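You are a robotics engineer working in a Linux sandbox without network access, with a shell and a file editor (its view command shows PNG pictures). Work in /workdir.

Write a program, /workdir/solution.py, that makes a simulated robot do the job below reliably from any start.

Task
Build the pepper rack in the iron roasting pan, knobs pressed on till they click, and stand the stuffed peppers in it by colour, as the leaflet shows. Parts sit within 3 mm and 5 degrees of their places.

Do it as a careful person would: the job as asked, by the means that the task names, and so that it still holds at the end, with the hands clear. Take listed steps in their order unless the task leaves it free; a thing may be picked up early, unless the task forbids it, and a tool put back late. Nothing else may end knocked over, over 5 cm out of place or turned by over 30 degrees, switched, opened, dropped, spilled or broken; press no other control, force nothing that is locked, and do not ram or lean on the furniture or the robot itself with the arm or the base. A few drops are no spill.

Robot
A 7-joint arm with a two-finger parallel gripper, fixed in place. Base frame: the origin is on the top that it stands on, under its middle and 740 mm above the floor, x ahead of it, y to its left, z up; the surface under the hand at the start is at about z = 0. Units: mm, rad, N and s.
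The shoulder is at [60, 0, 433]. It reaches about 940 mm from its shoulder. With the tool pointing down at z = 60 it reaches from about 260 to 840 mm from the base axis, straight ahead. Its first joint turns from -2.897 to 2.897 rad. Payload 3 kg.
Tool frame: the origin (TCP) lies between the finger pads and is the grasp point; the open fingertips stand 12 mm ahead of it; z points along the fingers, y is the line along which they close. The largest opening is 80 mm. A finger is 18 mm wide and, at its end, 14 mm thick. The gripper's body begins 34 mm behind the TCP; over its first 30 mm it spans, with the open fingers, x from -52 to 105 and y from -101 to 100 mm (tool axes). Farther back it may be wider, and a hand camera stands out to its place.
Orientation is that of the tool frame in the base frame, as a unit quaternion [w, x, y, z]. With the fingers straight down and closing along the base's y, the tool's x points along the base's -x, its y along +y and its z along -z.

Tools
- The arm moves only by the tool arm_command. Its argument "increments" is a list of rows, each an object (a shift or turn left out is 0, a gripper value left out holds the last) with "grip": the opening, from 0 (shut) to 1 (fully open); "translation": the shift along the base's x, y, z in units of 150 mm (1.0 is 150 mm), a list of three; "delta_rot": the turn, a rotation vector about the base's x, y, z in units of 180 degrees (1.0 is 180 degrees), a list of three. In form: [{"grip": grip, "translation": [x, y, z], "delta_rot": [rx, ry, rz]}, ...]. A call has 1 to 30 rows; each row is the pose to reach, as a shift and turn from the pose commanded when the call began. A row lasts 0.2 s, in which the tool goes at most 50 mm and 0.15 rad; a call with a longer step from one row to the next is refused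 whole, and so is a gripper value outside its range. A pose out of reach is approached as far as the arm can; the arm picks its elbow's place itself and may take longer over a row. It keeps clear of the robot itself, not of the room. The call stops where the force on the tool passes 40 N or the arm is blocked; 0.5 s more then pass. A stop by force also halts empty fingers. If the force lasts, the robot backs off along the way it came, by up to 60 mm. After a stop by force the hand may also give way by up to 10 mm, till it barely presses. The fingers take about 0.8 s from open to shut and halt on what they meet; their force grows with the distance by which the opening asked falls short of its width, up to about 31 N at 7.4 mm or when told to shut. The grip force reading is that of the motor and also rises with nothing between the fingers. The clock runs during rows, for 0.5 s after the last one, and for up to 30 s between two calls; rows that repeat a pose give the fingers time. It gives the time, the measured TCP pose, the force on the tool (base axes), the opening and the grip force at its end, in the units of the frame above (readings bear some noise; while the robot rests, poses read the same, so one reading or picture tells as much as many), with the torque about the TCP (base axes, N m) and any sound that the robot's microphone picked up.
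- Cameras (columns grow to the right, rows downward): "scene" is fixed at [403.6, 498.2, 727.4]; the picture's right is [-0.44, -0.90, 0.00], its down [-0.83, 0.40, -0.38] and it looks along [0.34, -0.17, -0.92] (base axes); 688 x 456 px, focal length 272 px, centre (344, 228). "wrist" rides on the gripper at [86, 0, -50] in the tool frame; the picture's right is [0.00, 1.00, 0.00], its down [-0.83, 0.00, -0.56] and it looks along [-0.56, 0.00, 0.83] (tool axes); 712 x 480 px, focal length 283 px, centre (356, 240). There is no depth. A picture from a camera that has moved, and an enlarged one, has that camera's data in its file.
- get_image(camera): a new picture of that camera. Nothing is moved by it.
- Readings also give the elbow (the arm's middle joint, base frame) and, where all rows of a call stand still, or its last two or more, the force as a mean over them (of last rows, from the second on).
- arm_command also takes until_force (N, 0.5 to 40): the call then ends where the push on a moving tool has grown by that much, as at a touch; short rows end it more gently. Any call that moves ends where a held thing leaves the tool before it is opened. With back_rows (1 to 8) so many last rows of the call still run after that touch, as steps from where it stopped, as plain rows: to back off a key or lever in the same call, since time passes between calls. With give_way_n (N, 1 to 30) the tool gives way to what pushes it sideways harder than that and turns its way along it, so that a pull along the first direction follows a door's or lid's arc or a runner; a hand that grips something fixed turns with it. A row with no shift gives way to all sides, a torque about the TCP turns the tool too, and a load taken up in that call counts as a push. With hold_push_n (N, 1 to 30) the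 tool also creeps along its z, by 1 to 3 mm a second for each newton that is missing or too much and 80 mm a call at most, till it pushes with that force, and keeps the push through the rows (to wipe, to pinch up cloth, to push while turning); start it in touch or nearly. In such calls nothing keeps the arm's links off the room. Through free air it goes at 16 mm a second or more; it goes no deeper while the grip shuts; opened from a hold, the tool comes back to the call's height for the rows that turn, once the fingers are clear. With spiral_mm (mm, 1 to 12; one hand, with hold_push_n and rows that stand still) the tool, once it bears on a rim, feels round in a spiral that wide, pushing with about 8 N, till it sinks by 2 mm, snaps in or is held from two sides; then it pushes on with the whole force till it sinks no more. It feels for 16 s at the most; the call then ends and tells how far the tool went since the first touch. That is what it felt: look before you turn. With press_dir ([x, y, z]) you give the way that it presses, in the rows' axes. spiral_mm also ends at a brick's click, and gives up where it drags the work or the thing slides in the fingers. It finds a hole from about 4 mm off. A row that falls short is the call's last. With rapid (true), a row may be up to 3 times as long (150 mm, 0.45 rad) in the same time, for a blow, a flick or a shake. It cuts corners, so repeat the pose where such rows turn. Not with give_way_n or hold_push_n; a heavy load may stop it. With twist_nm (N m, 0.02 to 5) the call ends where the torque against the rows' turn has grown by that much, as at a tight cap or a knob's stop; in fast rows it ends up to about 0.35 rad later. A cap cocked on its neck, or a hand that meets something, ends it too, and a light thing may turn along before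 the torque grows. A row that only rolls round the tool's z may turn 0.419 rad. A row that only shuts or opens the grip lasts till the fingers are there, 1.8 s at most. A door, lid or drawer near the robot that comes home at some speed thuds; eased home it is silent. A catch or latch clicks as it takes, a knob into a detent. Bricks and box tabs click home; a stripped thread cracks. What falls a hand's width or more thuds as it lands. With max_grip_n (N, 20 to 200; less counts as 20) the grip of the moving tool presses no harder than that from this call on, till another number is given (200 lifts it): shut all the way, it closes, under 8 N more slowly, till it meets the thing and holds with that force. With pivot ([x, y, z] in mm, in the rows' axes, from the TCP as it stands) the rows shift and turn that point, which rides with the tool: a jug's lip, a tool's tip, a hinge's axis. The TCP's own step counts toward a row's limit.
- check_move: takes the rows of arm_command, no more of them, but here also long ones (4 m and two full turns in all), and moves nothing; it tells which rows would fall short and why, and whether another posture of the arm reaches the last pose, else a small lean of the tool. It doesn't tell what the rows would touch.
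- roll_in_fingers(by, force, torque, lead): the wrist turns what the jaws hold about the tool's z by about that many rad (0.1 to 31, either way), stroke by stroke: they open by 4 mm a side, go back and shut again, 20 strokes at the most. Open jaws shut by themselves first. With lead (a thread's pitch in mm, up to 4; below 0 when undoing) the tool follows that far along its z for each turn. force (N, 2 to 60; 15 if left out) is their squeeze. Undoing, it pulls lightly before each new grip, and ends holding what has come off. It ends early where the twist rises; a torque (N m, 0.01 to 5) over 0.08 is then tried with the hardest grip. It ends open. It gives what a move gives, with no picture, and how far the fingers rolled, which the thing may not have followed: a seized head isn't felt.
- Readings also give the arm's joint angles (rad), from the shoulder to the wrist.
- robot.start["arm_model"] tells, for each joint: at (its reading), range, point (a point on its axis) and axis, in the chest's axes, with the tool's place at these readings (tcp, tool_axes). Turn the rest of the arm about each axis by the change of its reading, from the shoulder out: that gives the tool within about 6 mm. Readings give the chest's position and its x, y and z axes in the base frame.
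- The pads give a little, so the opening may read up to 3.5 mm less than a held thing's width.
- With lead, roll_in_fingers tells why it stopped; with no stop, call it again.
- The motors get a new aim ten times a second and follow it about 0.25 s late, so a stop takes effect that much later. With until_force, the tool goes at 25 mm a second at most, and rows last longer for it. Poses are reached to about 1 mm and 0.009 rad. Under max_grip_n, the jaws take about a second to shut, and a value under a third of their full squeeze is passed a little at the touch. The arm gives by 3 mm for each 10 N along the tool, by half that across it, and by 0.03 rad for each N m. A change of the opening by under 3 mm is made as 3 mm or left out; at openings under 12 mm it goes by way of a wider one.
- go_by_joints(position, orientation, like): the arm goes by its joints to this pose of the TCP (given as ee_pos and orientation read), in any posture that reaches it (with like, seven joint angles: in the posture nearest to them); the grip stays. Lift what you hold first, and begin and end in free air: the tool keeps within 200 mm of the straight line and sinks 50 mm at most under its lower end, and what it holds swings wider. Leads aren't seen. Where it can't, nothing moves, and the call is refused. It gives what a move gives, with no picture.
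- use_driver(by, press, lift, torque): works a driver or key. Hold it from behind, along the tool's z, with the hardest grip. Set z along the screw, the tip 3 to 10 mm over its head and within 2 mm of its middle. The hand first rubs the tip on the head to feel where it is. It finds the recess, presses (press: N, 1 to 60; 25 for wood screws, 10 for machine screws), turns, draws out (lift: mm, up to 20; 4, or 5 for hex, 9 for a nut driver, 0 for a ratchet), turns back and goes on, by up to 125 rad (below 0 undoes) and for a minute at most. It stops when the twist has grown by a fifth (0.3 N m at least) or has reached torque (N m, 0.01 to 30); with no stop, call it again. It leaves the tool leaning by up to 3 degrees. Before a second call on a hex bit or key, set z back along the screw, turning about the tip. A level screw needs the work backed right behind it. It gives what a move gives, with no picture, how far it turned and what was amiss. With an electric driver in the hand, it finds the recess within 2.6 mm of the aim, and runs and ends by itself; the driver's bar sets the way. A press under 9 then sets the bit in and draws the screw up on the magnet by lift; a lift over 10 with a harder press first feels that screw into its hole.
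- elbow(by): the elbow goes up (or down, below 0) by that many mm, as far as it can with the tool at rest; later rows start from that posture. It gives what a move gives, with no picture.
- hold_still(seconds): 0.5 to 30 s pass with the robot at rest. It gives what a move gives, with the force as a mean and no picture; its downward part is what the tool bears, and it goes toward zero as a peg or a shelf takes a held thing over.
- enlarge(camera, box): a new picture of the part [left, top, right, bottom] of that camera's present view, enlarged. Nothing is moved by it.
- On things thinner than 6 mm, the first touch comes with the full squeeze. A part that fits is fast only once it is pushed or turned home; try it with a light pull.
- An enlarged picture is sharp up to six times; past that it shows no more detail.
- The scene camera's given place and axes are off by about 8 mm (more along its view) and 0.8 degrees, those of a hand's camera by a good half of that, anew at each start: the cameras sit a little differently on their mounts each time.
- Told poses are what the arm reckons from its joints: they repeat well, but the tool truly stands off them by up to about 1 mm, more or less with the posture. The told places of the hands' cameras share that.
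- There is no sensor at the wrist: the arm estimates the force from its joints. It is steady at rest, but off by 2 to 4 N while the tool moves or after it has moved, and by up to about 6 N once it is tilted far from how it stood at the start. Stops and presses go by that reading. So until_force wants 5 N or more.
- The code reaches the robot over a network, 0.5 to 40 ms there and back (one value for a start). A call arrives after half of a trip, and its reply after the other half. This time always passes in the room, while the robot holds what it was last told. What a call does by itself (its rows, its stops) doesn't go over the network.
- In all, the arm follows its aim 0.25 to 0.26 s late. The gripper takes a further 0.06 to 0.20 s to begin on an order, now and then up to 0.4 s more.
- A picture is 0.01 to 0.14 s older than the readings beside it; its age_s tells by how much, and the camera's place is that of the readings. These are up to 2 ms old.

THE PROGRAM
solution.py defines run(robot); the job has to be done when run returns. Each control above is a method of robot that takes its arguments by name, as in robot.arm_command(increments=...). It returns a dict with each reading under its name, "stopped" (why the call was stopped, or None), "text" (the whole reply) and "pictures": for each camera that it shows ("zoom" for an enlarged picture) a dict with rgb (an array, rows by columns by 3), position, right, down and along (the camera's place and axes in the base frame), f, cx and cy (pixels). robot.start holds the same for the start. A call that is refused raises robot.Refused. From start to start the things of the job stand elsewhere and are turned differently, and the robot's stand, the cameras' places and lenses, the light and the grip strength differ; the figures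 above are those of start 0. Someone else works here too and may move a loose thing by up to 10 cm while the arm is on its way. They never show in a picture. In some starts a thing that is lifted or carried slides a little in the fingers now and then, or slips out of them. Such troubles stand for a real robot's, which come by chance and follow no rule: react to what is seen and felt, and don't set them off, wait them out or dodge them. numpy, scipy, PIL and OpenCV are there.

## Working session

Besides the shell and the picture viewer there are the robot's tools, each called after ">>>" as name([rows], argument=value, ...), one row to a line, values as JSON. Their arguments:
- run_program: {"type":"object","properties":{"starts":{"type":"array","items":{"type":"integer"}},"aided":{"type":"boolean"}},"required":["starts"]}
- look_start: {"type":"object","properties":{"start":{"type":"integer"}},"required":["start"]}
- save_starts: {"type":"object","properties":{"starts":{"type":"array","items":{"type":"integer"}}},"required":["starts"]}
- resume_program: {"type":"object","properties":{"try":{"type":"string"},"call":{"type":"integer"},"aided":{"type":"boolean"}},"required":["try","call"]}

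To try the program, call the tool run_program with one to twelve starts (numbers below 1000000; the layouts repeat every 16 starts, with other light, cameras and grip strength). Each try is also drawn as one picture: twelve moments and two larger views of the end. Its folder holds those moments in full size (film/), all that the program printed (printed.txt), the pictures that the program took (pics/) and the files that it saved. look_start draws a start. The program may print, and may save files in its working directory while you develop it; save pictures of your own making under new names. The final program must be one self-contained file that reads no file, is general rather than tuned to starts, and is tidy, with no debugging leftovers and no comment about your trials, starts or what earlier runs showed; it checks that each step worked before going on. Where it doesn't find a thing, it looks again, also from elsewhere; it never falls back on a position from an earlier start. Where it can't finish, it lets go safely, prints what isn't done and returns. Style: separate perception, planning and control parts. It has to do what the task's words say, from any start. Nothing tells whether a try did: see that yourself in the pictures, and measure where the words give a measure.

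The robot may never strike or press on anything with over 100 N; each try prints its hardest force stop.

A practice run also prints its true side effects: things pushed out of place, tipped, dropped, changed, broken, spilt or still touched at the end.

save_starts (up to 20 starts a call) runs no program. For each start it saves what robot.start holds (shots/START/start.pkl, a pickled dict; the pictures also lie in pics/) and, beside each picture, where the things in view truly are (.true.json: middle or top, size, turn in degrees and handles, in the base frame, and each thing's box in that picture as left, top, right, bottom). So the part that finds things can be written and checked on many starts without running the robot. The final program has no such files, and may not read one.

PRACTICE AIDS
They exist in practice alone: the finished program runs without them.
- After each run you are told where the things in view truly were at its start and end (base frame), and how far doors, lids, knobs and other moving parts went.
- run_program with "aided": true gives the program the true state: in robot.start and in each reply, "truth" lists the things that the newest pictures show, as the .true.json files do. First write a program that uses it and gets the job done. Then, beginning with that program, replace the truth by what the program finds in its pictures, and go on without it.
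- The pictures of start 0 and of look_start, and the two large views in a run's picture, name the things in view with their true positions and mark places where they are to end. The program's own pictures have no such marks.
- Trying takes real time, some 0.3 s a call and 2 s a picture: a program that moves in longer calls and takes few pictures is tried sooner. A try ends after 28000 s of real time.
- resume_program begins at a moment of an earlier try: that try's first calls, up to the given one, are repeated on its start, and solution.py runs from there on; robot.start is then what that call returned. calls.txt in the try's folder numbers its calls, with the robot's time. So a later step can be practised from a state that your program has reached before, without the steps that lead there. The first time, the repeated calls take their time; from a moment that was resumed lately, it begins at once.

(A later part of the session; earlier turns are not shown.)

```bash
cd /workdir && cat src/40_planning.py src/50_control.py
```

```text
# ======================================================================================= planning

SHOULDER = np.array([60.0, 0.0])
CEILING = 260.0
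ROW_SHIFT, ROW_TURN = 44.0, 0.135


def polar(pose):
    """A tool pose, or a stack of them, as azimuth, radius, height, heading from the azimuth, lean and roll.
    The heading is counted within the last joint's range."""
    offset = pose[..., :2, 3] - SHOULDER
    azimuth = np.arctan2(offset[..., 1], offset[..., 0])
    heading, lean, roll = tool_angles(pose)
    return np.stack([azimuth, norm(offset, axis=-1), pose[..., 2, 3], wrap(heading - azimuth, np.pi / 4), lean, roll], -1)


def from_polar(values):
    azimuth, radius, height, heading, lean, roll = np.asarray(values, float).T
    position = np.stack([SHOULDER[0] + radius * np.cos(azimuth), SHOULDER[1] + radius * np.sin(azimuth), height], -1)
    return tool_pose(position, azimuth + heading, lean, roll)


def sweep(corners, density=1):
    """Tool poses, a row apart, along arcs about the shoulder through these polar corners."""
    poses = []
    for start, end in zip(corners, corners[1:]):
        fine = from_polar(np.linspace(start, end, 41))
        rows = np.r_[0, np.cumsum(np.maximum(norm(np.diff(fine[:, :3, 3], axis=0), axis=1) / ROW_SHIFT,
                                             norm(turn_between(fine[:-1], fine[1:]), axis=1) / ROW_TURN))]
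        if rows[-1] > 1e-3:
            stations = np.linspace(0, rows[-1], int(np.ceil(rows[-1] * density)) + 1)[1:]
            shares = np.interp(np.r_[stations, rows[-1]], rows, np.linspace(0, 1, 41))
            poses += list(from_polar(start + shares[:, None] * (end - start)))
    return np.array(poses) if poses else from_polar(corners[-1:])


class Kinematics:
    """The arm's chain of joints, from the model that comes with the start."""

    def __init__(self, start):
        model, chest = start["arm_model"], np.asarray(start["chest position"])
        self.zero = np.array(model["at"])
        self.low, self.high = np.array(model["range"]).T + [[0.02], [-0.02]]
        self.low[3] = 0.52
        self.points = np.array(model["point"]) + chest
        self.axes = np.array(model["axis"]) / norm(model["axis"], axis=1, keepdims=True)
        self.tool = frame(model["tcp"] + chest, Rotation.from_matrix(np.transpose(model["tool_axes"])).as_rotvec())

    def forward(self, angles):
        """The tool's poses, and points on the joints' axes with these axes, for a stack of postures."""
        carried = np.tile(np.eye(4), (len(angles), 1, 1))
        points, axes = [], []
        for point, axis, turns in zip(self.points, self.axes, (angles - self.zero).T):
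            points.append(carried[:, :3, :3] @ point + carried[:, :3, 3])
            axes.append(carried[:, :3, :3] @ axis)
            joint = np.tile(np.eye(4), (len(angles), 1, 1))
            joint[:, :3, :3] = Rotation.from_rotvec(turns[:, None] * axis).as_matrix()
            joint[:, :3, 3] = point - joint[:, :3, :3] @ point
            carried = carried @ joint
        return carried @ self.tool, np.stack(points, 1), np.stack(axes, 1)

    def solve(self, poses):
        """Postures with the elbow up for a stack of tool poses, and which of the poses they reach."""
        azimuth, _, _, heading, _, _ = polar(poses).T
        angles = np.tile([0, 0.4, 0, 2.2, 0, 0.5, 0], (len(poses), 1)).astype(float)
        angles[:, 0], angles[:, 6] = azimuth, -heading
        mobility = np.array([1, 1, 0.15, 1, 0.6, 1, 1])
        for _ in range(30):
            angles = np.clip(angles, self.low, self.high)
            tool, points, axes = self.forward(angles)
            error = np.c_[(poses - tool)[:, :3, 3] / 300, turn_between(tool, poses)]
            jacobian = np.concatenate([np.cross(axes, tool[:, None, :3, 3] - points) / 300, axes], 2) * mobility[:, None]
            jacobian[(angles <= self.low) | (angles >= self.high)] *= 0.3
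            gram = np.swapaxes(jacobian, 1, 2) @ jacobian + 3e-4 * np.eye(6)
            step = (jacobian @ np.linalg.solve(gram, error[..., None]))[..., 0] * mobility
            angles = angles + step / np.maximum(1, np.abs(step).max(1, keepdims=True) / 0.4)
        return np.clip(angles, self.low, self.high), (norm(error, axis=1) < 0.004) & (np.abs(angles[:, 2]) < 0.9)


def clearance(points, blocks, enough=20.0):
    """For each set in a stack of point sets, its least distance from the blocks, up to `enough`."""
    least = np.full(points.shape[:2], enough)
    for block in blocks:
        extent = np.abs(block.pose[:3, :3]) @ block.half + enough
        near = np.nonzero(points[..., 2] < block.pose[2, 3] + extent[2])
        candidates = points[near]
        inside = (np.abs(candidates[:, :2] - block.pose[:2, 3]) < extent[:2]).all(1)
        near = near[0][inside], near[1][inside]
        least[near] = np.minimum(least[near], block.distance(candidates[inside]))
    return least.min(1)


@dataclass
class Transfer:
    """One move of a part: where it goes, how it is held, and the tool's poses at both ends."""
    part: Thing
    spot: Spot
    grasp: Grasp
    pick: np.ndarray
    place: np.ndarray
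    cost: float


class Planner:
    """Chooses grasps, viewpoints and routes that are in reach and clear of everything known."""

    def __init__(self, start, world):
        self.kinematics, self.world = Kinematics(start), world
        self.hand = np.concatenate([block.surface(15) for block in HAND])

    def room(self, poses, opening, obstacles, target=(), load=None):
        """The spare room of the hand and its load at each pose. Only the fingers may meet the target."""
        fingers = np.concatenate([Block(*span).surface(7) for span in finger_spans(opening)])
        hand = transform(poses, self.hand)
        room = np.min([clearance(transform(poses, fingers), obstacles, 21) - 1, clearance(hand, obstacles, 26) - 6,
                       (clearance(hand, STAND, 46) - 6) / 2], axis=0)
        if len(target):
            room = np.where(clearance(hand, target) > 2, room, -1)
        if load is not None:
            room = np.minimum(room, clearance(transform(poses, load), obstacles))
        return room

    def strain(self, poses, obstacles):
        """A cost for the arm's posture at each pose; infinite out of reach, or with the forearm against something."""
        angles, reached = self.kinematics.solve(poses)
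        _, points, _ = self.kinematics.forward(angles)
        forearm = points[:, 4, None] + np.linspace(0, 0.6, 5)[:, None] * (points[:, 3] - points[:, 4])[:, None]
        reached &= clearance(forearm, [block for block in obstacles if block not in STAND[1:]], 70) > 66
        spare = np.minimum(angles - self.kinematics.low, self.kinematics.high - angles).min(1)
        return np.where(reached, 1.5 * np.maximum(0, 1 - spare / 0.2) + 0.5 * np.abs(angles[:, 2]), np.inf)

    def cost(self, poses, opening, obstacles, target=(), hover=0.0, load=None, least_room=0.0):
        """How awkward each pose is, with the way down to it from `hover` above."""
        room = self.room(poses, opening, obstacles, target, load)
        cost = np.where(room > least_room, 2.5 * np.maximum(0, 1 - room / 9) ** 2, np.inf)
        cost += 0.35 * np.abs(polar(poses)[:, 3])
        for height in {0.0, hover}:
            fine = np.isfinite(cost)
            if fine.any():
                cost[fine] += self.strain(raised(poses[fine], height), obstacles)
        return cost

    def options(self, part, pose, tools, opening):
        """Tool poses for a part that stands at `pose`, by way of holding it and by turn, with their costs."""
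        kind = part.kind
        poses = pose @ kind.turns[None] @ np.asarray(tools)[:, None]
        target = [block.under(pose) for block in kind.blocks]
        cost = self.cost(poses.reshape(-1, 4, 4), opening, self.world.obstacles(part), target, kind.hover)
        return poses, cost.reshape(poses.shape[:2])

    def best_turns(self, part, pose, openings):
        """For each grasp of a part at `pose`, with the fingers so far open, the best tool pose and its cost."""
        grasps = part.kind.grasps
        best, costs = np.zeros((len(grasps), 4, 4)), np.zeros(len(grasps))
        for opening in set(openings):
            group = np.flatnonzero(np.equal(openings, opening))
            poses, cost = self.options(part, pose, [grasps[index].tool for index in group], opening)
            best[group], costs[group] = poses[np.arange(len(group)), cost.argmin(1)], cost.min(1)
        return best, costs

    def picks(self, part, pose):
        return self.best_turns(part, pose, [grasp.opening for grasp in part.kind.grasps])

    def places(self, part, pose):
        return self.best_turns(part, pose, [grasp.release for grasp in part.kind.grasps])

    def transfers(self, parts, goals, stations):
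        """The ways to get one of these like parts on towards its goal, best first. Parts and goals are paired so
        that all can be served, and an awkward goal goes first. A part that can't be taken straight to its
        goal is set down at a station, where it can be taken another way."""
        grasps = parts[0].kind.grasps
        own = np.array([grasp.cost for grasp in grasps])
        picks = [self.picks(part, part.pose) for part in parts]
        places = [self.places(parts[0], goal.pose) for goal in goals]

        def ways(part, pick, spot, place):
            costs = own + pick[1] + place[1]
            return [Transfer(part, spot, grasps[index], pick[0][index], place[0][index], costs[index])
                    for index in np.argsort(costs) if np.isfinite(costs[index])]

        table = [[ways(part, pick, goal, place) for goal, place in zip(goals, places)] for part, pick in zip(parts, picks)]
        costs = np.array([[found[0].cost if found else 1000.0 for found in row] for row in table])
        pairs = sorted(zip(*linear_sum_assignment(costs)), key=lambda pair: -(own + places[pair[1]][1]).min())
        for row, column in pairs:
            yield from table[row][column]
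            for part, pick in zip(parts, picks):
                for station in stations:
                    if (own + self.picks(part, station.pose)[1] + places[column][1]).min() < np.inf:
                        yield from ways(part, pick, station, self.places(part, station.pose))

    def placings(self, hold, spot):
        """The tool poses that put a held part on a spot, best first."""
        (poses,), (cost,) = self.options(hold.part, spot.pose, [inverse(hold.pose)], hold.grasp.release)
        return [poses[index] for index in np.argsort(cost) if np.isfinite(cost[index])]

    def stations(self, kind):
        """Free spots where a part can stand for a while: where its like stood, and for a leg in the pan."""
        world = self.world
        spots = [spot for spot in world.vacated[::-1] if spot.kind is kind]
        if kind is LEG:
            spots = world.steps[0] + [Spot(LEG, level(x, 0, PAN_FLOOR, yaw), world.pan)
                                      for x, yaw in ((-50, 0), (50, 0), (0, 0), (0, np.pi / 2))]
        others = [block for thing in world.things(world.pan) for block in thing.blocks()]
        return [spot for spot in spots
                if clearance(transform(spot.pose, np.concatenate(kind.pieces))[None], others)[0] > 5]

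    def viewpoints(self, target, distance, mount, opening, load=None, leans=(5, -10, -25, -40)):
        """Tool poses from which the hand camera looks at a point, with their costs."""
        headings, leans = np.meshgrid(np.radians(np.arange(0, 360, 15)), np.radians(leans))
        poses = tool_pose((0, 0, 0), headings.ravel(), leans.ravel())
        poses[:, :3, 3] = target - transform(poses, transform(mount, [(0, -0.12 * distance, distance)]))[:, 0]
        cost = self.cost(poses, opening, self.world.obstacles(), load=load, least_room=15)
        return poses, np.where(poses[:, 2, 3] <= CEILING, cost, np.inf)

    def better_posture(self, pose, angles, opening, load=None):
        """The elbow drifts sideways in long moves. Gives the upright posture for this pose, if the arm is far
        from it and the hand has room to change over."""
        (upright,), (reached,) = self.kinematics.solve(pose[None])
        if reached and abs(angles[2]) - abs(upright[2]) > 0.3:
            poses, _, _ = self.kinematics.forward(np.linspace(angles, upright, 7))
            if self.room(poses, opening, self.world.obstacles(), load=load).min() > 12:
                return upright
        return None

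    def routes(self, start, goal, opening, load=None, left_out=None):
        """Clear ways from one pose to another, as rows: straight on, or over things and by an easy radius."""
        obstacles = self.world.obstacles(left_out)
        needed = min(15.0, self.room(np.array([start, goal]), opening, obstacles, load=load).min()) - 1.5
        first, last = polar(start), polar(goal)
        ways = [[first, last]]
        for rise in (0, 40, 90, 160):
            for radii in ((0, 2000), (300, 560), (340, 400)):
                upper = np.array([first, first, last, last])
                upper[:, 2] = min(max(first[2], last[2]) + rise, CEILING)
                upper[1:3, 1] = np.clip(upper[1:3, 1], *radii)
                ways += [[first, *upper, last], [first, *upper[1:3], last]]
        for corners in ways:
            poses = sweep(corners, density=2)
            if self.room(poses, opening, obstacles, load=load).min() >= needed \
                    and np.isfinite(self.strain(poses, obstacles)[1:]).all():
                yield sweep(corners)


# ======================================================================================== control

def straight(start, end, step):
    """Rows along a straight line."""
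    shift, turn = end[:3, 3] - start[:3, 3], turn_between(start, end)
    count = max(1, int(np.ceil(max(norm(shift) / step, norm(turn) / ROW_TURN * ROW_SHIFT / step))))
    poses = np.array([frame(turn=turn * row / count) @ start for row in range(1, count + 1)])
    poses[:, :3, 3] = start[:3, 3] + np.arange(1, count + 1)[:, None] / count * shift
    return poses


class Arm:
    """Moves the tool by absolute poses and keeps the latest readings."""

    def __init__(self, robot):
        self.robot, self.reading = robot, robot.start
        self.aim = self.pose
        self.sounds = []

    @property
    def pose(self):
        w, x, y, z = self.reading["orientation"]
        return frame(self.reading["ee_pos"], Rotation.from_quat([x, y, z, w]).as_rotvec())

    @property
    def opening(self):
        return self.reading["gripper_width"]

    def rows(self, poses):
        shifts, turns = (poses[:, :3, 3] - self.aim[:3, 3]) / 150, turn_between(self.aim, poses) / np.pi
        for previous, turn in zip(turns, turns[1:]):
            if previous @ turn < -0.3:
                turn -= 2 * turn / norm(turn)
        return [{"translation": shift.tolist(), "delta_rot": turn.tolist()} for shift, turn in zip(shifts, turns)]

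    def note(self, reply):
        """Take in a reply; gives the reason why the move ended early, if it did."""
        self.reading = reply
        if reply.get("heard"):
            self.sounds.append(str(reply["heard"]))
        return reply["stopped"] or next((key for key in reply if key.startswith("out of reach")), None)

    def command(self, poses, opening=None, **options):
        """Run rows, in as many calls as they need; gives the reason why they ended early, if they did."""
        for batch in np.array_split(poses, (len(poses) + 21) // 22):
            rows = self.rows(batch)
            if opening is not None:
                rows[0]["grip"] = float(np.clip(opening / 80, 0, 1))
            ended = self.note(self.robot.arm_command(increments=rows, **options))
            if ended:
                self.aim = self.pose
                return ended
            self.aim = batch[-1]
        if norm(self.aim[:3, 3] - self.pose[:3, 3]) > 2.5:
            self.aim = self.pose
        return None

    def follow(self, poses, opening=None):
        ended = self.command(poses, opening)
        if ended:
            raise Setback(f"a move ended early: {ended[:90]}")

    def slide(self, goal, step=25.0):
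        poses = straight(self.aim, goal, step)
        self.follow(np.concatenate([poses, poses[-1:]]))

    def touch(self, goal, force, step=4.0):
        """Go slowly towards a pose till the push has grown by `force`; tells whether it did."""
        start = self.aim
        ended = self.command(straight(start, goal, step), until_force=force)
        if ended and "force" not in ended:
            raise Setback(f"a slow move ended early: {ended[:90]}")
        if ended:
            way = (goal - start)[:3, 3]
            self.aim = goal.copy()
            self.aim[:3, 3] = start[:3, 3] + way * ((self.pose - start)[:3, 3] @ way) / (way @ way)
        return bool(ended)

    def feel_in(self, force):
        """Bear down on what has been met, and feel round for the way in."""
        self.command(np.array([self.aim] * 3), hold_push_n=force, spiral_mm=5.0, press_dir=[0, 0, -1])
        self.aim = self.pose

    def align(self, goal):
        """Take out the small error with which poses are reached."""
        for _ in range(2):
            shift, turn = (goal - self.pose)[:3, 3], turn_between(self.pose, goal)
            if norm(shift[:2]) < 0.3 and norm(turn) < 0.004:
                return
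            aim = frame(turn=turn) @ self.aim
            aim[:3, 3] = self.aim[:3, 3] + shift
            self.slide(aim, 10)

    def grip(self, opening, squeeze=200.0):
        self.command(self.aim[None], opening, max_grip_n=squeeze)

    def can_follow(self, poses):
        some = np.unique(np.linspace(0, len(poses) - 1, 30).round().astype(int))
        return "fall short" not in self.robot.check_move(increments=self.rows(poses[some]))["text"]

    def take_posture(self, angles):
        """Swing the elbow round to another posture that holds the tool where it is."""
        x, y, z, w = Rotation.from_matrix(self.aim[:3, :3]).as_quat()
        try:
            reply = self.robot.go_by_joints(position=self.aim[:3, 3].tolist(), orientation=[w, x, y, z],
                                            like=angles.tolist())
        except self.robot.Refused:
            return
        if self.note(reply):
            self.aim = self.pose


class Mover:
    """Takes the hand, with what it holds, from place to place."""

    def __init__(self, arm, planner, world):
        self.arm, self.planner, self.world = arm, planner, world

    @property
    def load(self):
        return None if self.world.hold is None else self.world.hold.points()

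    def mend_posture(self):
        arm = self.arm
        angles = self.planner.better_posture(arm.aim, np.array(arm.reading["joint angles"]), arm.opening, self.load)
        if angles is not None:
            arm.take_posture(angles)

    def travel(self, goal, opening=None):
        """Go to a pose, in stretches between which the posture is mended; tells whether there was a way."""
        arm = self.arm
        for _ in range(6):
            self.mend_posture()
            for route in islice(self.planner.routes(arm.aim, goal, max(arm.opening, opening or 0), self.load), 8):
                swing = np.abs(polar(route)[:, 0] - polar(arm.aim)[0])
                stretch = route[swing < 0.9] if swing.max() > 1.3 else route
                if arm.can_follow(stretch):
                    break
            else:
                return False
            arm.follow(stretch, opening)
            if len(stretch) == len(route):
                self.mend_posture()
                return True
        return False

    def rise(self, height):
        """Go straight up to a height, and outwards as well where the robot's own body is in the way."""
        arm = self.arm
        for outward in (0, 8, 16, 30):
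            goal = from_polar(polar(arm.aim) + (0, outward, max(0, height - arm.aim[2, 3]), 0, 0, 0))
            ended = arm.command(straight(arm.aim, goal, 12 if outward else 25))
            if not ended:
                return
            if not ended.startswith("out of reach"):
                break
        raise Setback(f"the hand could not rise: {ended[:90]}")


class Eyes:
    """Takes pictures with the hand camera."""

    def __init__(self, robot, arm):
        self.robot, self.arm = robot, arm
        picture = robot.start["pictures"]["wrist"]
        tool = frame(robot.start["ee_pos"],
                     Rotation.from_matrix(np.transpose(robot.start["arm_model"]["tool_axes"])).as_rotvec())
        self.told_mount = inverse(tool) @ camera_pose(picture)
        self.camera = Camera(self.told_mount)
        self.whole = View(picture, self.camera, tool)

    def look(self, points=None, screens=()):
        """A view, enlarged on these points where that helps, less the fingers and the screens."""
        size = np.array(self.whole.mask.shape[::-1])
        zoom = 1.0
        if points is not None:
            self.whole.carrier = self.arm.pose
            pixels = np.clip(self.whole.project(points), 0, size)
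            low, high = pixels.min(0) - 25, pixels.max(0) + 25
            zoom = min(3.0, (size / (high - low)).min())
        if zoom < 1.2:
            picture = self.robot.get_image(camera="wrist")["pictures"]["wrist"]
        else:
            half = size / zoom / 2
            middle = np.clip((low + high) / 2, half, size - half)
            picture = self.robot.enlarge(camera="wrist", box=np.r_[middle - half, middle + half].tolist())["pictures"]["zoom"]
        # The camera's axes are told more finely than the tool's.
        tool = camera_pose(picture) @ inverse(self.told_mount)
        tool[:3, 3] = self.arm.pose[:3, 3]
        fingers = [transform(tool, box_corners(*span)) for span in finger_spans(self.arm.opening)]
        return View(picture, self.camera, tool).without(fingers + list(screens))
```

```bash
cd /workdir && cat src/60_job.py
```

```text
# ======================================================================================== the job

class Scout:
    """Takes the hand camera round, and keeps the world up to date with what it shows."""

    def __init__(self, eyes, mover, planner, world):
        self.eyes, self.mover, self.planner, self.world = eyes, mover, planner, world
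        self.arm = mover.arm

    def look(self, thing=None):
        """A view from where the hand is, enlarged on a thing."""
        hold = self.world.hold
        carried = [] if hold is None else [transform(self.arm.pose @ hold.pose, piece) for piece in hold.part.kind.pieces]
        return self.eyes.look(None if thing is None else np.concatenate(thing.pieces()), carried)

    def views_of(self, target, sides, distance=240.0, thing=None):
        """Views of a point. Each side is a wished heading, from the way that the arm points, and lean (degrees)."""
        views = []
        poses, cost = self.planner.viewpoints(target, distance, self.eyes.camera.mount, self.arm.opening, self.mover.load)
        _, _, _, headings, leans, _ = np.degrees(polar(poses).T)
        for heading, lean in sides:
            wished = cost + np.abs(headings - heading) / 30 + np.abs(leans - lean) / 20
            for index in np.argsort(wished)[:4]:
                if np.isfinite(wished[index]) and self.mover.travel(poses[index]):
                    views.append(self.look(thing))
                    cost[index] = np.inf
                    break
        return views

    def scan(self, azimuths=(65, 20, -25, -70)):
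        """Views of the whole table, from high up and close to the robot."""
        start = polar(self.arm.aim)
        azimuths = np.radians(azimuths) * (1 if start[0] > 0 else -1)
        stops = [(azimuth, 340, CEILING, 0, 0, 0) for azimuth in azimuths]
        stops += [(azimuth, 320, CEILING, 0, np.radians(-25), 0) for azimuth in azimuths[::-1]]
        corners, views = [start, np.r_[start[:2], CEILING, start[3:]], np.r_[start[0], 340, CEILING, start[3:]]], []
        for stop in np.array(stops):
            self.arm.follow(sweep(corners + [stop]))
            views.append(self.look())
            corners = [stop]
        return views

    def spot_on_table(self, kind, views, mount_freedom=FIXED):
        """Find one large thing in a scan, which is added to if need be. The fit may correct the camera's mount."""
        for azimuths in ((), (80, 42, 0, -45), (55, 10, -35, -80)):
            views += self.scan(azimuths) if azimuths else []
            for thing, result in find(kind, views, self.world, (250, 0), 620, mount_freedom=mount_freedom):
                self.eyes.camera.mount = self.eyes.camera.mount @ result.mount_error
                return thing
        raise Setback(f"the {kind.name} was not found")

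    def calibrate(self, plate):
        """Work out how the camera sits from views of the plate's holes; gives the views."""
        for sides in ([(-70, -25), (-20, 5), (20, -40), (70, -10), (120, -25)], [(90, -40), (45, 5), (0, -25), (-45, -10)]):
            views = self.views_of(plate.middle, sides, 225.0)
            result, _ = locate(plate, views, self.world, 9, MOUNT_ERROR)
            if result.support > 0.85 and len(views) > 2:
                self.eyes.camera.mount = self.eyes.camera.mount @ result.mount_error
                plate.pose = result.pose
                return views
            plate.pose = next((thing.pose for thing, _ in find(PLATE, views[-1:], self.world, plate.middle, 130)), plate.pose)
        raise Setback("the hand camera could not be calibrated on the plate")

    def survey(self):
        world = self.world
        views = self.scan()
        world.set_pan(self.spot_on_table(PAN, views, MOUNT_ERROR))
        world.leaflet = self.spot_on_table(LEAFLET, views)
        plate = self.spot_on_table(PLATE, views, MOUNT_ERROR)
        close = self.calibrate(plate)
        world.add(plate)
        for kind in (LEG, KNOB):
            self.gather(kind, 2, plate.middle, 260, close)
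        self.find_pan_again()
        peppers = find(PEPPER, views, world, world.pan.middle, 520, len(ALL_HOLES))
        centre = np.median([pepper.middle for pepper, _ in peppers] or [world.pan.middle], axis=0)
        self.gather(PEPPER, len(ALL_HOLES), centre, 200)

    def gather(self, kind, count, centre, radius, views=()):
        """Find so many more parts of a kind round a place, from more and more sides and ever farther out."""
        centre = np.r_[centre[:2], 30]
        for heading, *offset in ((0, 0, 0), (70, 0, 0), (-60, 0, 0), (20, 130, 0), (20, 0, 130), (20, -130, 0), (20, 0, -130)):
            views = views or self.views_of(centre + (*offset, 0), [(heading, -20)], 260.0)
            for part, _ in find(kind, views, self.world, centre, radius + 1.5 * norm(offset), count):
                self.world.add(part)
                count -= 1
            if not count:
                return
            views = ()
        raise Setback(f"a {kind.name} was not found")

    def confirm(self, thing, views, slack=4.0):
        """Tells whether the views show a thing where it is believed to be, and sharpens that belief."""
        pose = recognise(thing, views, self.world, slack) if views else None
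        if pose is not None:
            self.world.move(thing, pose)
        return pose is not None

    def find_pan_again(self):
        world, pan = self.world, self.world.pan
        for side in ((0, -20), (70, -25), (-60, -10), (120, -25)):
            views = self.views_of(pan.middle, [side], 270.0)
            if self.confirm(pan, views, 10):
                return
            for moved, _ in find(PAN, views, World(), pan.middle, 130) if views else []:
                world.move(pan, min(moved.pose @ PAN.turns, key=lambda pose: norm(turn_between(pose, pan.pose))))
                if self.confirm(pan, views):
                    return
        raise Setback("the pan was not found again")

    def find_lost(self):
        """Search for the lost parts, and for their neighbours where these have moved too."""
        world = self.world
        while world.lost:
            centre = world.lost[0].middle
            views = self.views_of(np.r_[centre[:2], 30], [(0, -20), (60, -20)], 260.0)
            for part in [part for part in world.loose if norm(part.middle - centre) < 250]:
                if any(view.shows(part.middle) for view in views) and not self.confirm(part, views):
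                    world.lose(part)
            for kind in (PLATE, LEG, KNOB, PEPPER):
                missing = [part for part in world.lost if part.kind is kind]
                if missing:
                    middles = np.array([part.middle for part in missing])
                    known = len(world.loose)
                    try:
                        self.gather(kind, len(missing), middles.mean(0), 130 + np.ptp(middles, axis=0).max() / 2, views)
                    finally:
                        for part in missing[:len(world.loose) - known]:
                            world.lost.remove(part)

    def measure_hold(self):
        """See how the part lies in the fingers now."""
        hold = self.world.hold
        view = self.eyes.look(transform(self.arm.pose @ hold.pose, np.concatenate(hold.part.kind.pieces)))
        result = fit_in_hand(hold, view)
        if result.support > 0.55:
            hold.pose = inverse(view.carrier) @ result.pose


class Job:
    """The leaflet's steps, each checked and, after a setback, tried again."""

    PATIENCE = 6

    def __init__(self, robot):
        self.world = World()
        self.arm = Arm(robot)
        self.planner = Planner(robot.start, self.world)
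        self.mover = Mover(self.arm, self.planner, self.world)
        self.scout = Scout(Eyes(robot, self.arm), self.mover, self.planner, self.world)

    def run(self):
        world = self.world
        self.scout.survey()
        setbacks, most_built, troubled = 0, 0, False
        while True:
            try:
                if troubled:
                    self.recover()
                troubled = False
                if world.open_seats():
                    self.advance(world.open_seats())
                elif self.inspect():
                    return
            except Setback as setback:
                setbacks, troubled = setbacks + 1, True
                if setbacks > self.PATIENCE:
                    raise
                print(f"Setback: {setback}.")
            if len(world.built) > most_built:
                setbacks, most_built = 0, len(world.built)

    def advance(self, seats):
        """Bring one part to one of these seats, or a stage nearer to it."""
        kind = seats[0].kind
        self.scout.find_lost()
        parts = self.world.supply(kind, seats[0].colour)
        if not parts:
            raise Setback(f"there is no {seats[0].colour or 'other'} {kind.name}")
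        transfers = self.planner.transfers(parts, seats, self.planner.stations(kind))
        transfer = next(filter(self.approach, islice(transfers, 20)), None)
        if transfer is None:
            raise Setback(f"no way was found to move a {parts[0].name}")
        self.take(transfer)
        self.deliver(transfer.spot, seats)

    def approach(self, transfer):
        """Go to above a part, and tell whether the whole of its transfer can be made from there."""
        part, grasp = transfer.part, transfer.grasp
        above, over = raised(transfer.pick, part.kind.hover), raised(transfer.place, part.kind.hover)
        load = Hold(part, grasp, inverse(transfer.pick) @ part.pose).points()
        onward = next(self.planner.routes(above, over, grasp.width, load, part), None)
        return (onward is not None and self.mover.travel(above, grasp.opening)
                and self.arm.can_follow(np.concatenate([straight(above, transfer.pick, 6), straight(transfer.pick, above, 6)]))
                and self.arm.can_follow(np.concatenate([onward, straight(over, transfer.place, 20)])))

    def take(self, transfer):
        arm, world, part, grasp = self.arm, self.world, transfer.part, transfer.grasp
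        tool = inverse(part.pose) @ transfer.pick
        if not self.scout.confirm(part, [self.scout.look(part)]):
            world.lose(part)
            raise Setback(f"the {part.name} is not where it was")
        near = raised(part.pose @ tool, 28)
        arm.slide(near)
        arm.align(near)
        touched = arm.touch(raised(arm.aim, -28), 8.0)
        if not touched:
            arm.grip(0, part.kind.squeeze)
        if touched or abs(arm.opening - grasp.width) > 3:
            arm.grip(grasp.opening)
            world.lose(part)
            raise Setback(f"the fingers did not get hold of the {part.name}")
        world.loose.remove(part)
        world.vacated.append(Spot(part.kind, part.pose))
        world.hold = Hold(part, grasp, inverse(arm.pose) @ part.pose)
        top = arm.aim[2, 3] + part.kind.hover
        arm.slide(raised(arm.aim, 24), 8)
        self.mover.rise(top)

    def deliver(self, wished, seats):
        """Put the held part on the wished spot, else on one of the seats, else where it can be taken afresh."""
        part = self.world.hold.part
        spots = dict.fromkeys([wished] + seats + self.planner.stations(part.kind))
        misfits = 0
        for spot in spots:
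            while (misfits < 2 or spot not in seats) and misfits < 5 and self.hover_over(spot):
                if self.lower_onto(spot, misfits > 0):
                    return self.let_go(spot, spot in seats and (spot is wished or wished in seats))
                misfits += 1
                print(f"Setback: the {part.name} did not go home.")
        raise Setback(f"the {part.name} could not be put down")

    def placing(self, spot):
        """The tool pose nearest to the present one that puts the held part on a spot."""
        poses = spot.pose @ spot.kind.turns @ inverse(self.world.hold.pose)
        return min(poses, key=lambda pose: norm(turn_between(pose, self.arm.aim)))

    def hover_over(self, spot):
        """Bring the held part over a spot, and see to it that both are where they are believed to be."""
        world, scout = self.world, self.scout
        for _ in range(4):
            places = self.planner.placings(world.hold, spot)[:3]
            if not any(self.mover.travel(raised(place, spot.kind.hover)) for place in places):
                return False
            planned = self.placing(spot)
            self.check_hold()
            scout.measure_hold()
            if spot.owner is world.pan and not scout.confirm(world.pan, [scout.look(world.pan)]):
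                back = self.arm.aim
                scout.find_pan_again()
                if not self.mover.travel(back):
                    continue
            place = self.placing(spot)
            if norm((place - planned)[:3, 3]) < 4 and norm(turn_between(planned, place)) < 0.05:
                return True
        return False

    def lower_onto(self, spot, feel):
        """Lower the held part; tells whether it went home. If not, it is raised again."""
        arm, kind = self.arm, spot.kind
        place = self.placing(spot)
        near = raised(place, kind.lead)
        arm.slide(near)
        arm.align(near)
        arm.sounds.clear()
        touched = arm.touch(raised(arm.aim, -kind.lead - 10), kind.push, 3)
        if touched and feel and kind is not PEPPER and (arm.pose - place)[2, 3] > 9:
            arm.feel_in(kind.push)
        clicks = kind is KNOB and spot.owner is not None
        for force in (22, 32) if clicks and touched and (arm.pose - place)[2, 3] < 9 else ():
            if not any("snap" in sound for sound in arm.sounds):
                arm.touch(raised(arm.aim, -8), force, 1)
        self.check_hold()
        if any("snap" in sound for sound in arm.sounds) if clicks else touched and (arm.pose - place)[2, 3] < 5:
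            return True
        self.mover.rise(place[2, 3] + kind.hover)
        return False

    def let_go(self, spot, final):
        """Open the fingers, rise, and look whether the part stands as it should."""
        arm, world, scout = self.arm, self.world, self.scout
        part, release = world.hold.part, world.hold.grasp.release
        arm.grip(release)
        part.pose, world.hold = spot.pose, None
        if final:
            world.built[spot] = part
        else:
            world.loose.append(part)
        top = arm.aim[2, 3] + part.kind.hover
        arm.slide(raised(arm.aim, 20), 10)
        self.mover.rise(top)
        if final and not self.stands_right(spot, [scout.look(world.pan)]):
            self.review([spot])

    def stands_right(self, seat, views):
        part = self.world.built[seat]
        self.scout.confirm(self.world.pan, views)
        pose = recognise(part, views, self.world) if views else None
        return pose is not None and norm((pose - seat.pose)[:2, 3]) < 3.5

    def review(self, seats):
        """Look at built parts from other sides; those that no view shows in their seats are lost."""
        for side in ((0, -10), (80, -25), (-60, -25)):
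            if seats:
                views = self.scout.views_of(np.mean([seat.pose[:3, 3] for seat in seats], axis=0) + (0, 0, 30), [side],
                                            thing=self.world.pan)
                seats = [seat for seat in seats if not self.stands_right(seat, views)]
        for seat in seats:
            self.world.lose(self.world.built[seat])
        if seats:
            raise Setback(f"a {seats[0].kind.name} does not stand in its place")

    def inspect(self):
        self.review([seat for seat in self.world.built if seat.kind.round])
        return True

    def check_hold(self):
        hold = self.world.hold
        if hold is not None and self.arm.opening < hold.grasp.width - 5:
            raise Setback(f"the {hold.part.name} slipped out of the fingers")

    def recover(self):
        """After a setback: see whether the part is still held, get clear, and put it down if it is."""
        arm, world, hold = self.arm, self.world, self.world.hold
        arm.grip(0, hold.part.kind.squeeze) if hold else None
        if hold is not None and arm.opening < hold.grasp.width - 5:
            hold.part.pose, world.hold = arm.pose @ hold.pose, None
            world.lose(hold.part)
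        self.mover.rise(max(arm.aim[2, 3], 150))
        self.scout.find_pan_again()
        if world.hold is not None:
            seats = world.open_seats()
            self.deliver(seats[0], seats)

    def give_up(self):
        """Set down what is held, take the hand clear and tell what is left."""
        arm, world = self.arm, self.world
        try:
            if world.hold is not None:
                arm.touch(raised(arm.aim, -arm.aim[2, 3]), 6.0)
                arm.grip(world.hold.grasp.release)
            self.mover.rise(max(arm.aim[2, 3], 180))
        except Setback as setback:
            print(f"The hand is not clear: {setback}.")
        for step, (kind, colour, seats) in zip(world.steps or [[]] * len(STEPS), STEPS):
            left = len(seats) - sum(seat in world.built for seat in step)
            if left:
                print(f"Not done: {left} x {Thing(kind, None, colour).name}.")


def run(robot):
    job = Job(robot)
    try:
        job.run()
        print("The rack is built and the peppers stand in it.")
    except (Setback, robot.Refused) as reason:
        print(f"Giving up: {reason}.")
        job.give_up()
```

```bash
cd /workdir && cat dev/hooks.py dev/spy.py dev/lib.py dev/q.py; ls runs | tail -50
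```

```text
# ---- practice only: prints the measures behind each decision
DEV = []
def _r(a, n=1): return np.round(a, n).tolist()
_locate = locate
_in_find = [0]
def locate(thing, views, world, slack=4.0, mount_freedom=FIXED):
    r, c = _locate(thing, views, world, slack, mount_freedom)
    if _in_find[0]: _in_find.append((round(float(r.support), 2), round(float(c), 2), *r.pose[:2, 3].round().astype(int).tolist()))
    else: print(" see", thing.name, "sup %.2f clear %.2f doubt %.2f" % (r.support, c, r.doubt), _r((r.pose - thing.pose)[:2, 3]), _r(np.degrees(wrap(yaw_of(r.pose) - yaw_of(thing.pose)))))
    return r, c
_find = find
def find(kind, views, world, centre, radius, count=1, *a, **k):
    _in_find[:] = [1]
    try: found = _find(kind, views, world, centre, radius, count, *a, **k)
    finally: _in_find[0] = 0
    print("find", kind.name, len(found), "of", count, [(t.colour or "")[:1] + str(t.pose[:3, 3].round().astype(int).tolist()) for t, _ in found], "|", _in_find[1:count + 4])
    return found
_fih = fit_in_hand
def fit_in_hand(hold, view):
    r = _fih(hold, view); tool = view.carrier
    pivot = level(*tool[:3, 3], tool_angles(tool)[0]); ch = inverse(pivot) @ r.pose @ inverse(tool @ hold.pose) @ pivot
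    print(" hand", hold.part.name, "sup %.2f doubt %.2f" % (r.support, r.doubt), _r(ch[:3, 3]), _r(np.degrees(turn_between(np.eye(4), ch))))
    DEV.append((len(LOG) - 1, hold.part.kind.name, hold.pose, view.camera.mount, hold.grasp.spin, tool, r.pose))
    return r
_take = Job.take
def _take2(self, t):
    print("TAKE", t.part.name, round(t.cost, 1), _r(np.degrees(polar(t.pick)[3:5]), 0), _r(np.degrees(polar(t.place)[3:5]), 0), _r(t.grasp.tool[:3, 3]), self.arm.reading["time_s"])
    _take(self, t)
Job.take = _take2
_let = Job.let_go
def _let2(self, spot, final):
    print(" seated", _r((self.arm.pose - self.placing(spot))[:3, 3]), self.arm.sounds, final)
    _let(self, spot, final)
Job.let_go = _let2
_run0 = run
def run(robot):
    try: _run0(robot)
    finally:
        robot.get_image(camera="scene"); _pk.dump(DEV, open("dev.pkl", "wb"))


# ---- practice only: logs every call and hides the truth from the program
import pickle as _pk, traceback as _tb, time as _tm
_real_run = run
LOG = []
class _Spy:
    def __init__(s, robot):
        s._r = robot; s.Refused = robot.Refused
        s.start = {k: v for k, v in robot.start.items() if k != "truth"}
        s._keep("start", {}, robot.start)
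    def _keep(s, name, kw, r):
        r = dict(r)
        if r.get("pictures"):
            r["pictures"] = {c: {k: v for k, v in dict(p).items() if k != "rgb"} for c, p in r["pictures"].items()}
        LOG.append((name, kw, r))
    def __getattr__(s, name):
        def call(**kw):
            try: r = getattr(s._r, name)(**kw)
            except s.Refused as e:
                LOG.append((name, kw, {"refused": str(e)})); raise
            s._keep(name, kw, r)
            return {k: v for k, v in r.items() if k != "truth"}
        return call
def run(robot):
    import sys, io, contextlib
    class Tee(io.TextIOBase):
        def write(s, t):
            if t.strip() and (not LINES or LINES[-1].endswith("\n")): LINES.append(f"[{len(LOG)-1}] ")
            LINES.append(t); return len(t)
    LINES = []
    t0 = _tm.process_time()
    try:
        with contextlib.redirect_stdout(Tee()):
            _real_run(_Spy(robot))
    except Exception:
        LINES.append(_tb.format_exc())
    finally:
        _pk.dump(LOG, open("log.pkl", "wb"))
        text = "".join(LINES); open("out.txt", "w").write(text)
        print("cpu", round(_tm.process_time() - t0), "calls", len(LOG), "|".join(l[:70] for l in text.splitlines() if "etback" in l or "Giving" in l or "Error" in l or "is built" in l)[-300:])
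import glob,pickle,json,os,time,sys
import numpy as np
for _f in sorted(glob.glob('/workdir/src/*.py')): exec(compile(open(_f).read(),_f,'exec'))
np.set_printoptions(suppress=True,linewidth=200,precision=2)
def draw(view,items,size=None):
    im=view.rgb[:,:,::-1].copy(); im[view.mask==0]=(im[view.mask==0]*0.6+[60,0,60]).astype(np.uint8)
    for edges,pose in items:
        for e in edges:
            P,_=e.trace(pose,view)
            for u in view.project(transform(pose,P)):
                if abs(u).max()<3000: cv2.circle(im,tuple((u*16).astype(int).tolist()),12,(255,255,0),-1,cv2.LINE_AA,4)
    return im if size is None else cv2.resize(im,size,interpolation=cv2.INTER_AREA)
def sheet(ims,cols,out='/workdir/m0.png'):
    ims=[cv2.resize(i,ims[0].shape[1::-1]) for i in ims]
    while len(ims)%cols: ims.append(0*ims[0])
    cv2.imwrite(out,np.vstack([np.hstack(ims[i:i+cols]) for i in range(0,len(ims),cols)]))
def label(im,t): cv2.putText(im,str(t),(3,16),0,0.55,(255,0,255),2); return im
def xyt(T): return np.r_[T[:3,3],np.degrees(yaw_of(T))].round(1)
def load_log(run):
    run="/workdir/runs/"+run
    log=pickle.load(open(run+'/log.pkl','rb')); files=sorted((f for f in glob.glob(run+'/pics/*.png')),key=lambda f:int(os.path.basename(f).split('_')[0]))
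    files=[f for f in files if not os.path.basename(f).startswith('000_')]
    k=0
    for i,(n,kw,r) in enumerate(log):
        for c,p in (r.get('pictures') or {}).items():
            if i==0: p['file']=f'{run}/pics/000_{c}.png'
            else: p['file']=files[k]; k+=1
    return log
def with_rgb(r):
    r=dict(r)
    if r.get('pictures'): r['pictures']={c:dict(p,rgb=cv2.imread(p['file'])[:,:,::-1].copy()) for c,p in r['pictures'].items()}
    return r
class EndOfLog(BaseException): pass
class Replay:
    """feeds a logged run back to the program"""
    class Refused(Exception): pass
    def __init__(s,run,stop=None):
        s.log=load_log(run); s.i=0; s.start=with_rgb(s.log[0][2]); s.stop=stop or len(s.log)
    def __getattr__(s,name):
        def call(**kw):
            s.i+=1
            if s.i>=min(s.stop,len(s.log)): raise EndOfLog
            n,k,r=s.log[s.i]
            if n!=name: raise EndOfLog(f'diverged at {s.i}: {name} for {n}')
            if 'refused' in r: raise s.Refused(r['refused'])
            return with_rgb(r)
        return call
def pics(run,idx,cols=3,size=(534,360),out='/workdir/m0.png'):
    log=load_log(run); ims=[]
    for i in idx:
        for p in (log[i][2].get('pictures') or {}).values(): ims.append(label(cv2.resize(cv2.imread(p['file']),size,interpolation=cv2.INTER_AREA),i))
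    sheet(ims,cols,out)
def calls(run,a=0,b=None):
    for i,(n,kw,r) in list(enumerate(load_log(run)))[a:b]:
        if n in('get_image','enlarge'): print(i,n); continue
        o={k:v for k,v in kw.items() if k not in('increments','position','orientation','like')}
        print(i,n[:8],len(kw.get('increments',[])),o or '',r.get('time_s'),r.get('ee_pos'),r.get('wrist_force'),r.get('gripper_width'),r.get('heard') or '',(r.get('stopped') or r.get('refused') or '')[:150],[k for k in r if k.startswith('out of')] or '', r['text'][:120] if n=='check_move' else '')
_LOGS={}
def L(run):
    if run not in _LOGS: _LOGS[run]=load_log(run)
    return _LOGS[run]
def last_reading(run,i):
    return next(r for n,k,r in L(run)[i::-1] if 'ee_pos' in r)
def told_mount(run):
    s=L(run)[0][2]; tool=frame(s['ee_pos'],Rotation.from_matrix(np.transpose(s['arm_model']['tool_axes'])).as_rotvec())
    return inverse(tool)@camera_pose(s['pictures']['wrist'])
def view_at(run,i,mount):
    p=list(with_rgb(L(run)[i][2])['pictures'].values())[0]; r=last_reading(run,i)
    tool=camera_pose(p)@inverse(told_mount(run)); tool[:3,3]=r['ee_pos']
    return View(p,Camera(mount),tool).without([transform(tool,box_corners(*s)) for s in finger_spans(r['gripper_width'])])
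def dev_of(run): return pickle.load(open(f'/workdir/runs/{run}/dev.pkl','rb'))
KINDS={k.name:k for k in(LEG,PLATE,KNOB,PEPPER)}
def tv(t): return np.r_[t['centre'],t.get('yaw') or 0,t.get('tilt') or 0]
def truth_at(run,i,name=''):
    return [(t['name'],tv(t).tolist()) for t in (L(run)[i][2].get('truth') or []) if name in t['name']]
def truth_moves(run,name='',limit=25):
    """places of things that were not seen before"""
    seen={}; n=0
    for i,(c,k,r) in enumerate(L(run)):
        for t in r.get('truth') or []:
            p=tv(t); old=seen.setdefault(t['name'],[])
            if name in t['name'] and all(norm(p[:3]-o[:3])>3 or abs(p[4]-o[4])>3 for o in old):
                old.append(p)
                if i>0 and n<limit: n+=1; print(' ',i,t['name'],p)
TRUE_NAME={'leg':'rack leg','plate':'holed plate','knob':'wooden knob','pepper':'stuffed pepper','pan':'iron roasting pan'}
CENTRE_Z={'leg':30,'plate':6.5,'knob':16,'pepper':35,'pan':10}
def pose_of(r):
    w,x,y,z=r['orientation']; return frame(r['ee_pos'],Rotation.from_quat([x,y,z,w]).as_rotvec())
def carries(run):
    """for each spell in which something is held: rows of (call, part centre in a level frame at the TCP, yaw from heading, tilt)"""
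    out=[]; cur=None
    for i,(n,k,r) in enumerate(L(run)):
        if 'ee_pos' not in r: continue
        if r['finger_force']>8 and r['gripper_width']>3:
            T=pose_of(r); ts=[t for t in r.get('truth') or [] if t['name'] in list(TRUE_NAME.values())[:4]]
            if not ts: continue
            t=min(ts,key=lambda t:norm(tv(t)[:3]-T[:3,3]+[0,0,15])); p=tv(t)
            if norm(p[:3]-T[:3,3])>45: continue
            h=tool_angles(T)[0]; loc=transform(inverse(level(*T[:3,3],h)),p[:3])
            if cur is None: cur=(t['name'],[]); out.append(cur)
            cur[1].append(np.r_[i,loc,np.degrees(wrap(np.radians(p[3])-h)),p[4],r['gripper_width']])
        elif r['finger_force']<4 or r['gripper_width']<3: cur=None
    return [(n,np.array(a)) for n,a in out]
def slides(run,lim=1.9):
    for n,a in carries(run):
        d=a[:,1:]-a[0,1:]; d[:,3]=(d[:,3]+90)%180-90
        if n in('stuffed pepper','wooden knob'): d[:,3]=0
        big=(np.abs(d[:,:3]).max(1)>lim+0.5)|(np.abs(d[:,3:5]).max(1)>lim+0.2)
        if big.any(): j=big.argmax(); print(' ',run,n,'calls',int(a[0,0]),int(a[j-1,0]),int(a[j,0]),int(a[-1,0]),'first',d[j].round(1),'last',d[-1].round(1))
RUNS=['014_start0','016_start1','016_start2','014_start3','014_start5','016_start22','015_start7','016_start24','009_start9','014_start10','016_start11','016_start12','009_start13','015_start14','014_start15']
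def image_calls(run): return [i for i,(n,k,r) in enumerate(L(run)) if n=='get_image' and 'wrist' in r['pictures']]
def views_from(run,idx,cam):
    vs=[view_at(run,i,cam.mount) for i in idx]
    for v in vs: v.camera=cam
    return vs
def calibrated(run):
    """camera, scan views, close views and a world with pan and plate, from a logged survey (cached)"""
    f=f'/workdir/dev/cal_{run}.pkl'; cam=Camera(told_mount(run)); idx=image_calls(run)
    vs=views_from(run,idx[:8],cam); cs=views_from(run,idx[8:13],cam) if run[:3]>'013' else []; w=World()
    if not os.path.exists(f):
        lm=PAN.least_merit; PAN.least_merit=.3
        (pan,r),=find(PAN,vs,w,(250,0),620,mount_freedom=MOUNT_ERROR); cam.mount=cam.mount@r.mount_error; w.set_pan(pan); PAN.least_merit=lm
        (plate,r),=find(PLATE,vs,w,(250,0),620,mount_freedom=MOUNT_ERROR); cam.mount=cam.mount@r.mount_error
        r,c=locate(plate,cs+vs,w,9,MOUNT_ERROR); cam.mount=cam.mount@r.mount_error
        pickle.dump((cam.mount,locate(pan,vs,w,6)[0].pose,r.pose),open(f,'wb'))
    cam.mount,a,b=pickle.load(open(f,'rb')); w=World(); w.set_pan(Thing(PAN,a)); w.add(Thing(PLATE,b))
    return cam,vs,cs,w
def pmap(f,items):
    from multiprocessing import Pool
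    with Pool(2) as p:
        for o in p.imap(f,items): print(o,flush=True)
exec(open('/workdir/dev/lib.py').read()); exec(sys.argv[1])
002_start0
003_start0
004_start0
005_start4
006_start4
007_start0
007_start10
007_start15
008_start0
009_start0
009_start10
009_start13
009_start6
009_start8
009_start9
010_start15
011_start15
012_start15
013_start15
014_start0
014_start1
014_start10
014_start15
014_start3
014_start5
015_start1
015_start11
015_start12
015_start14
015_start2
015_start22
015_start24
015_start7
016_start1
016_start11
016_start12
016_start2
016_start22
016_start24
```

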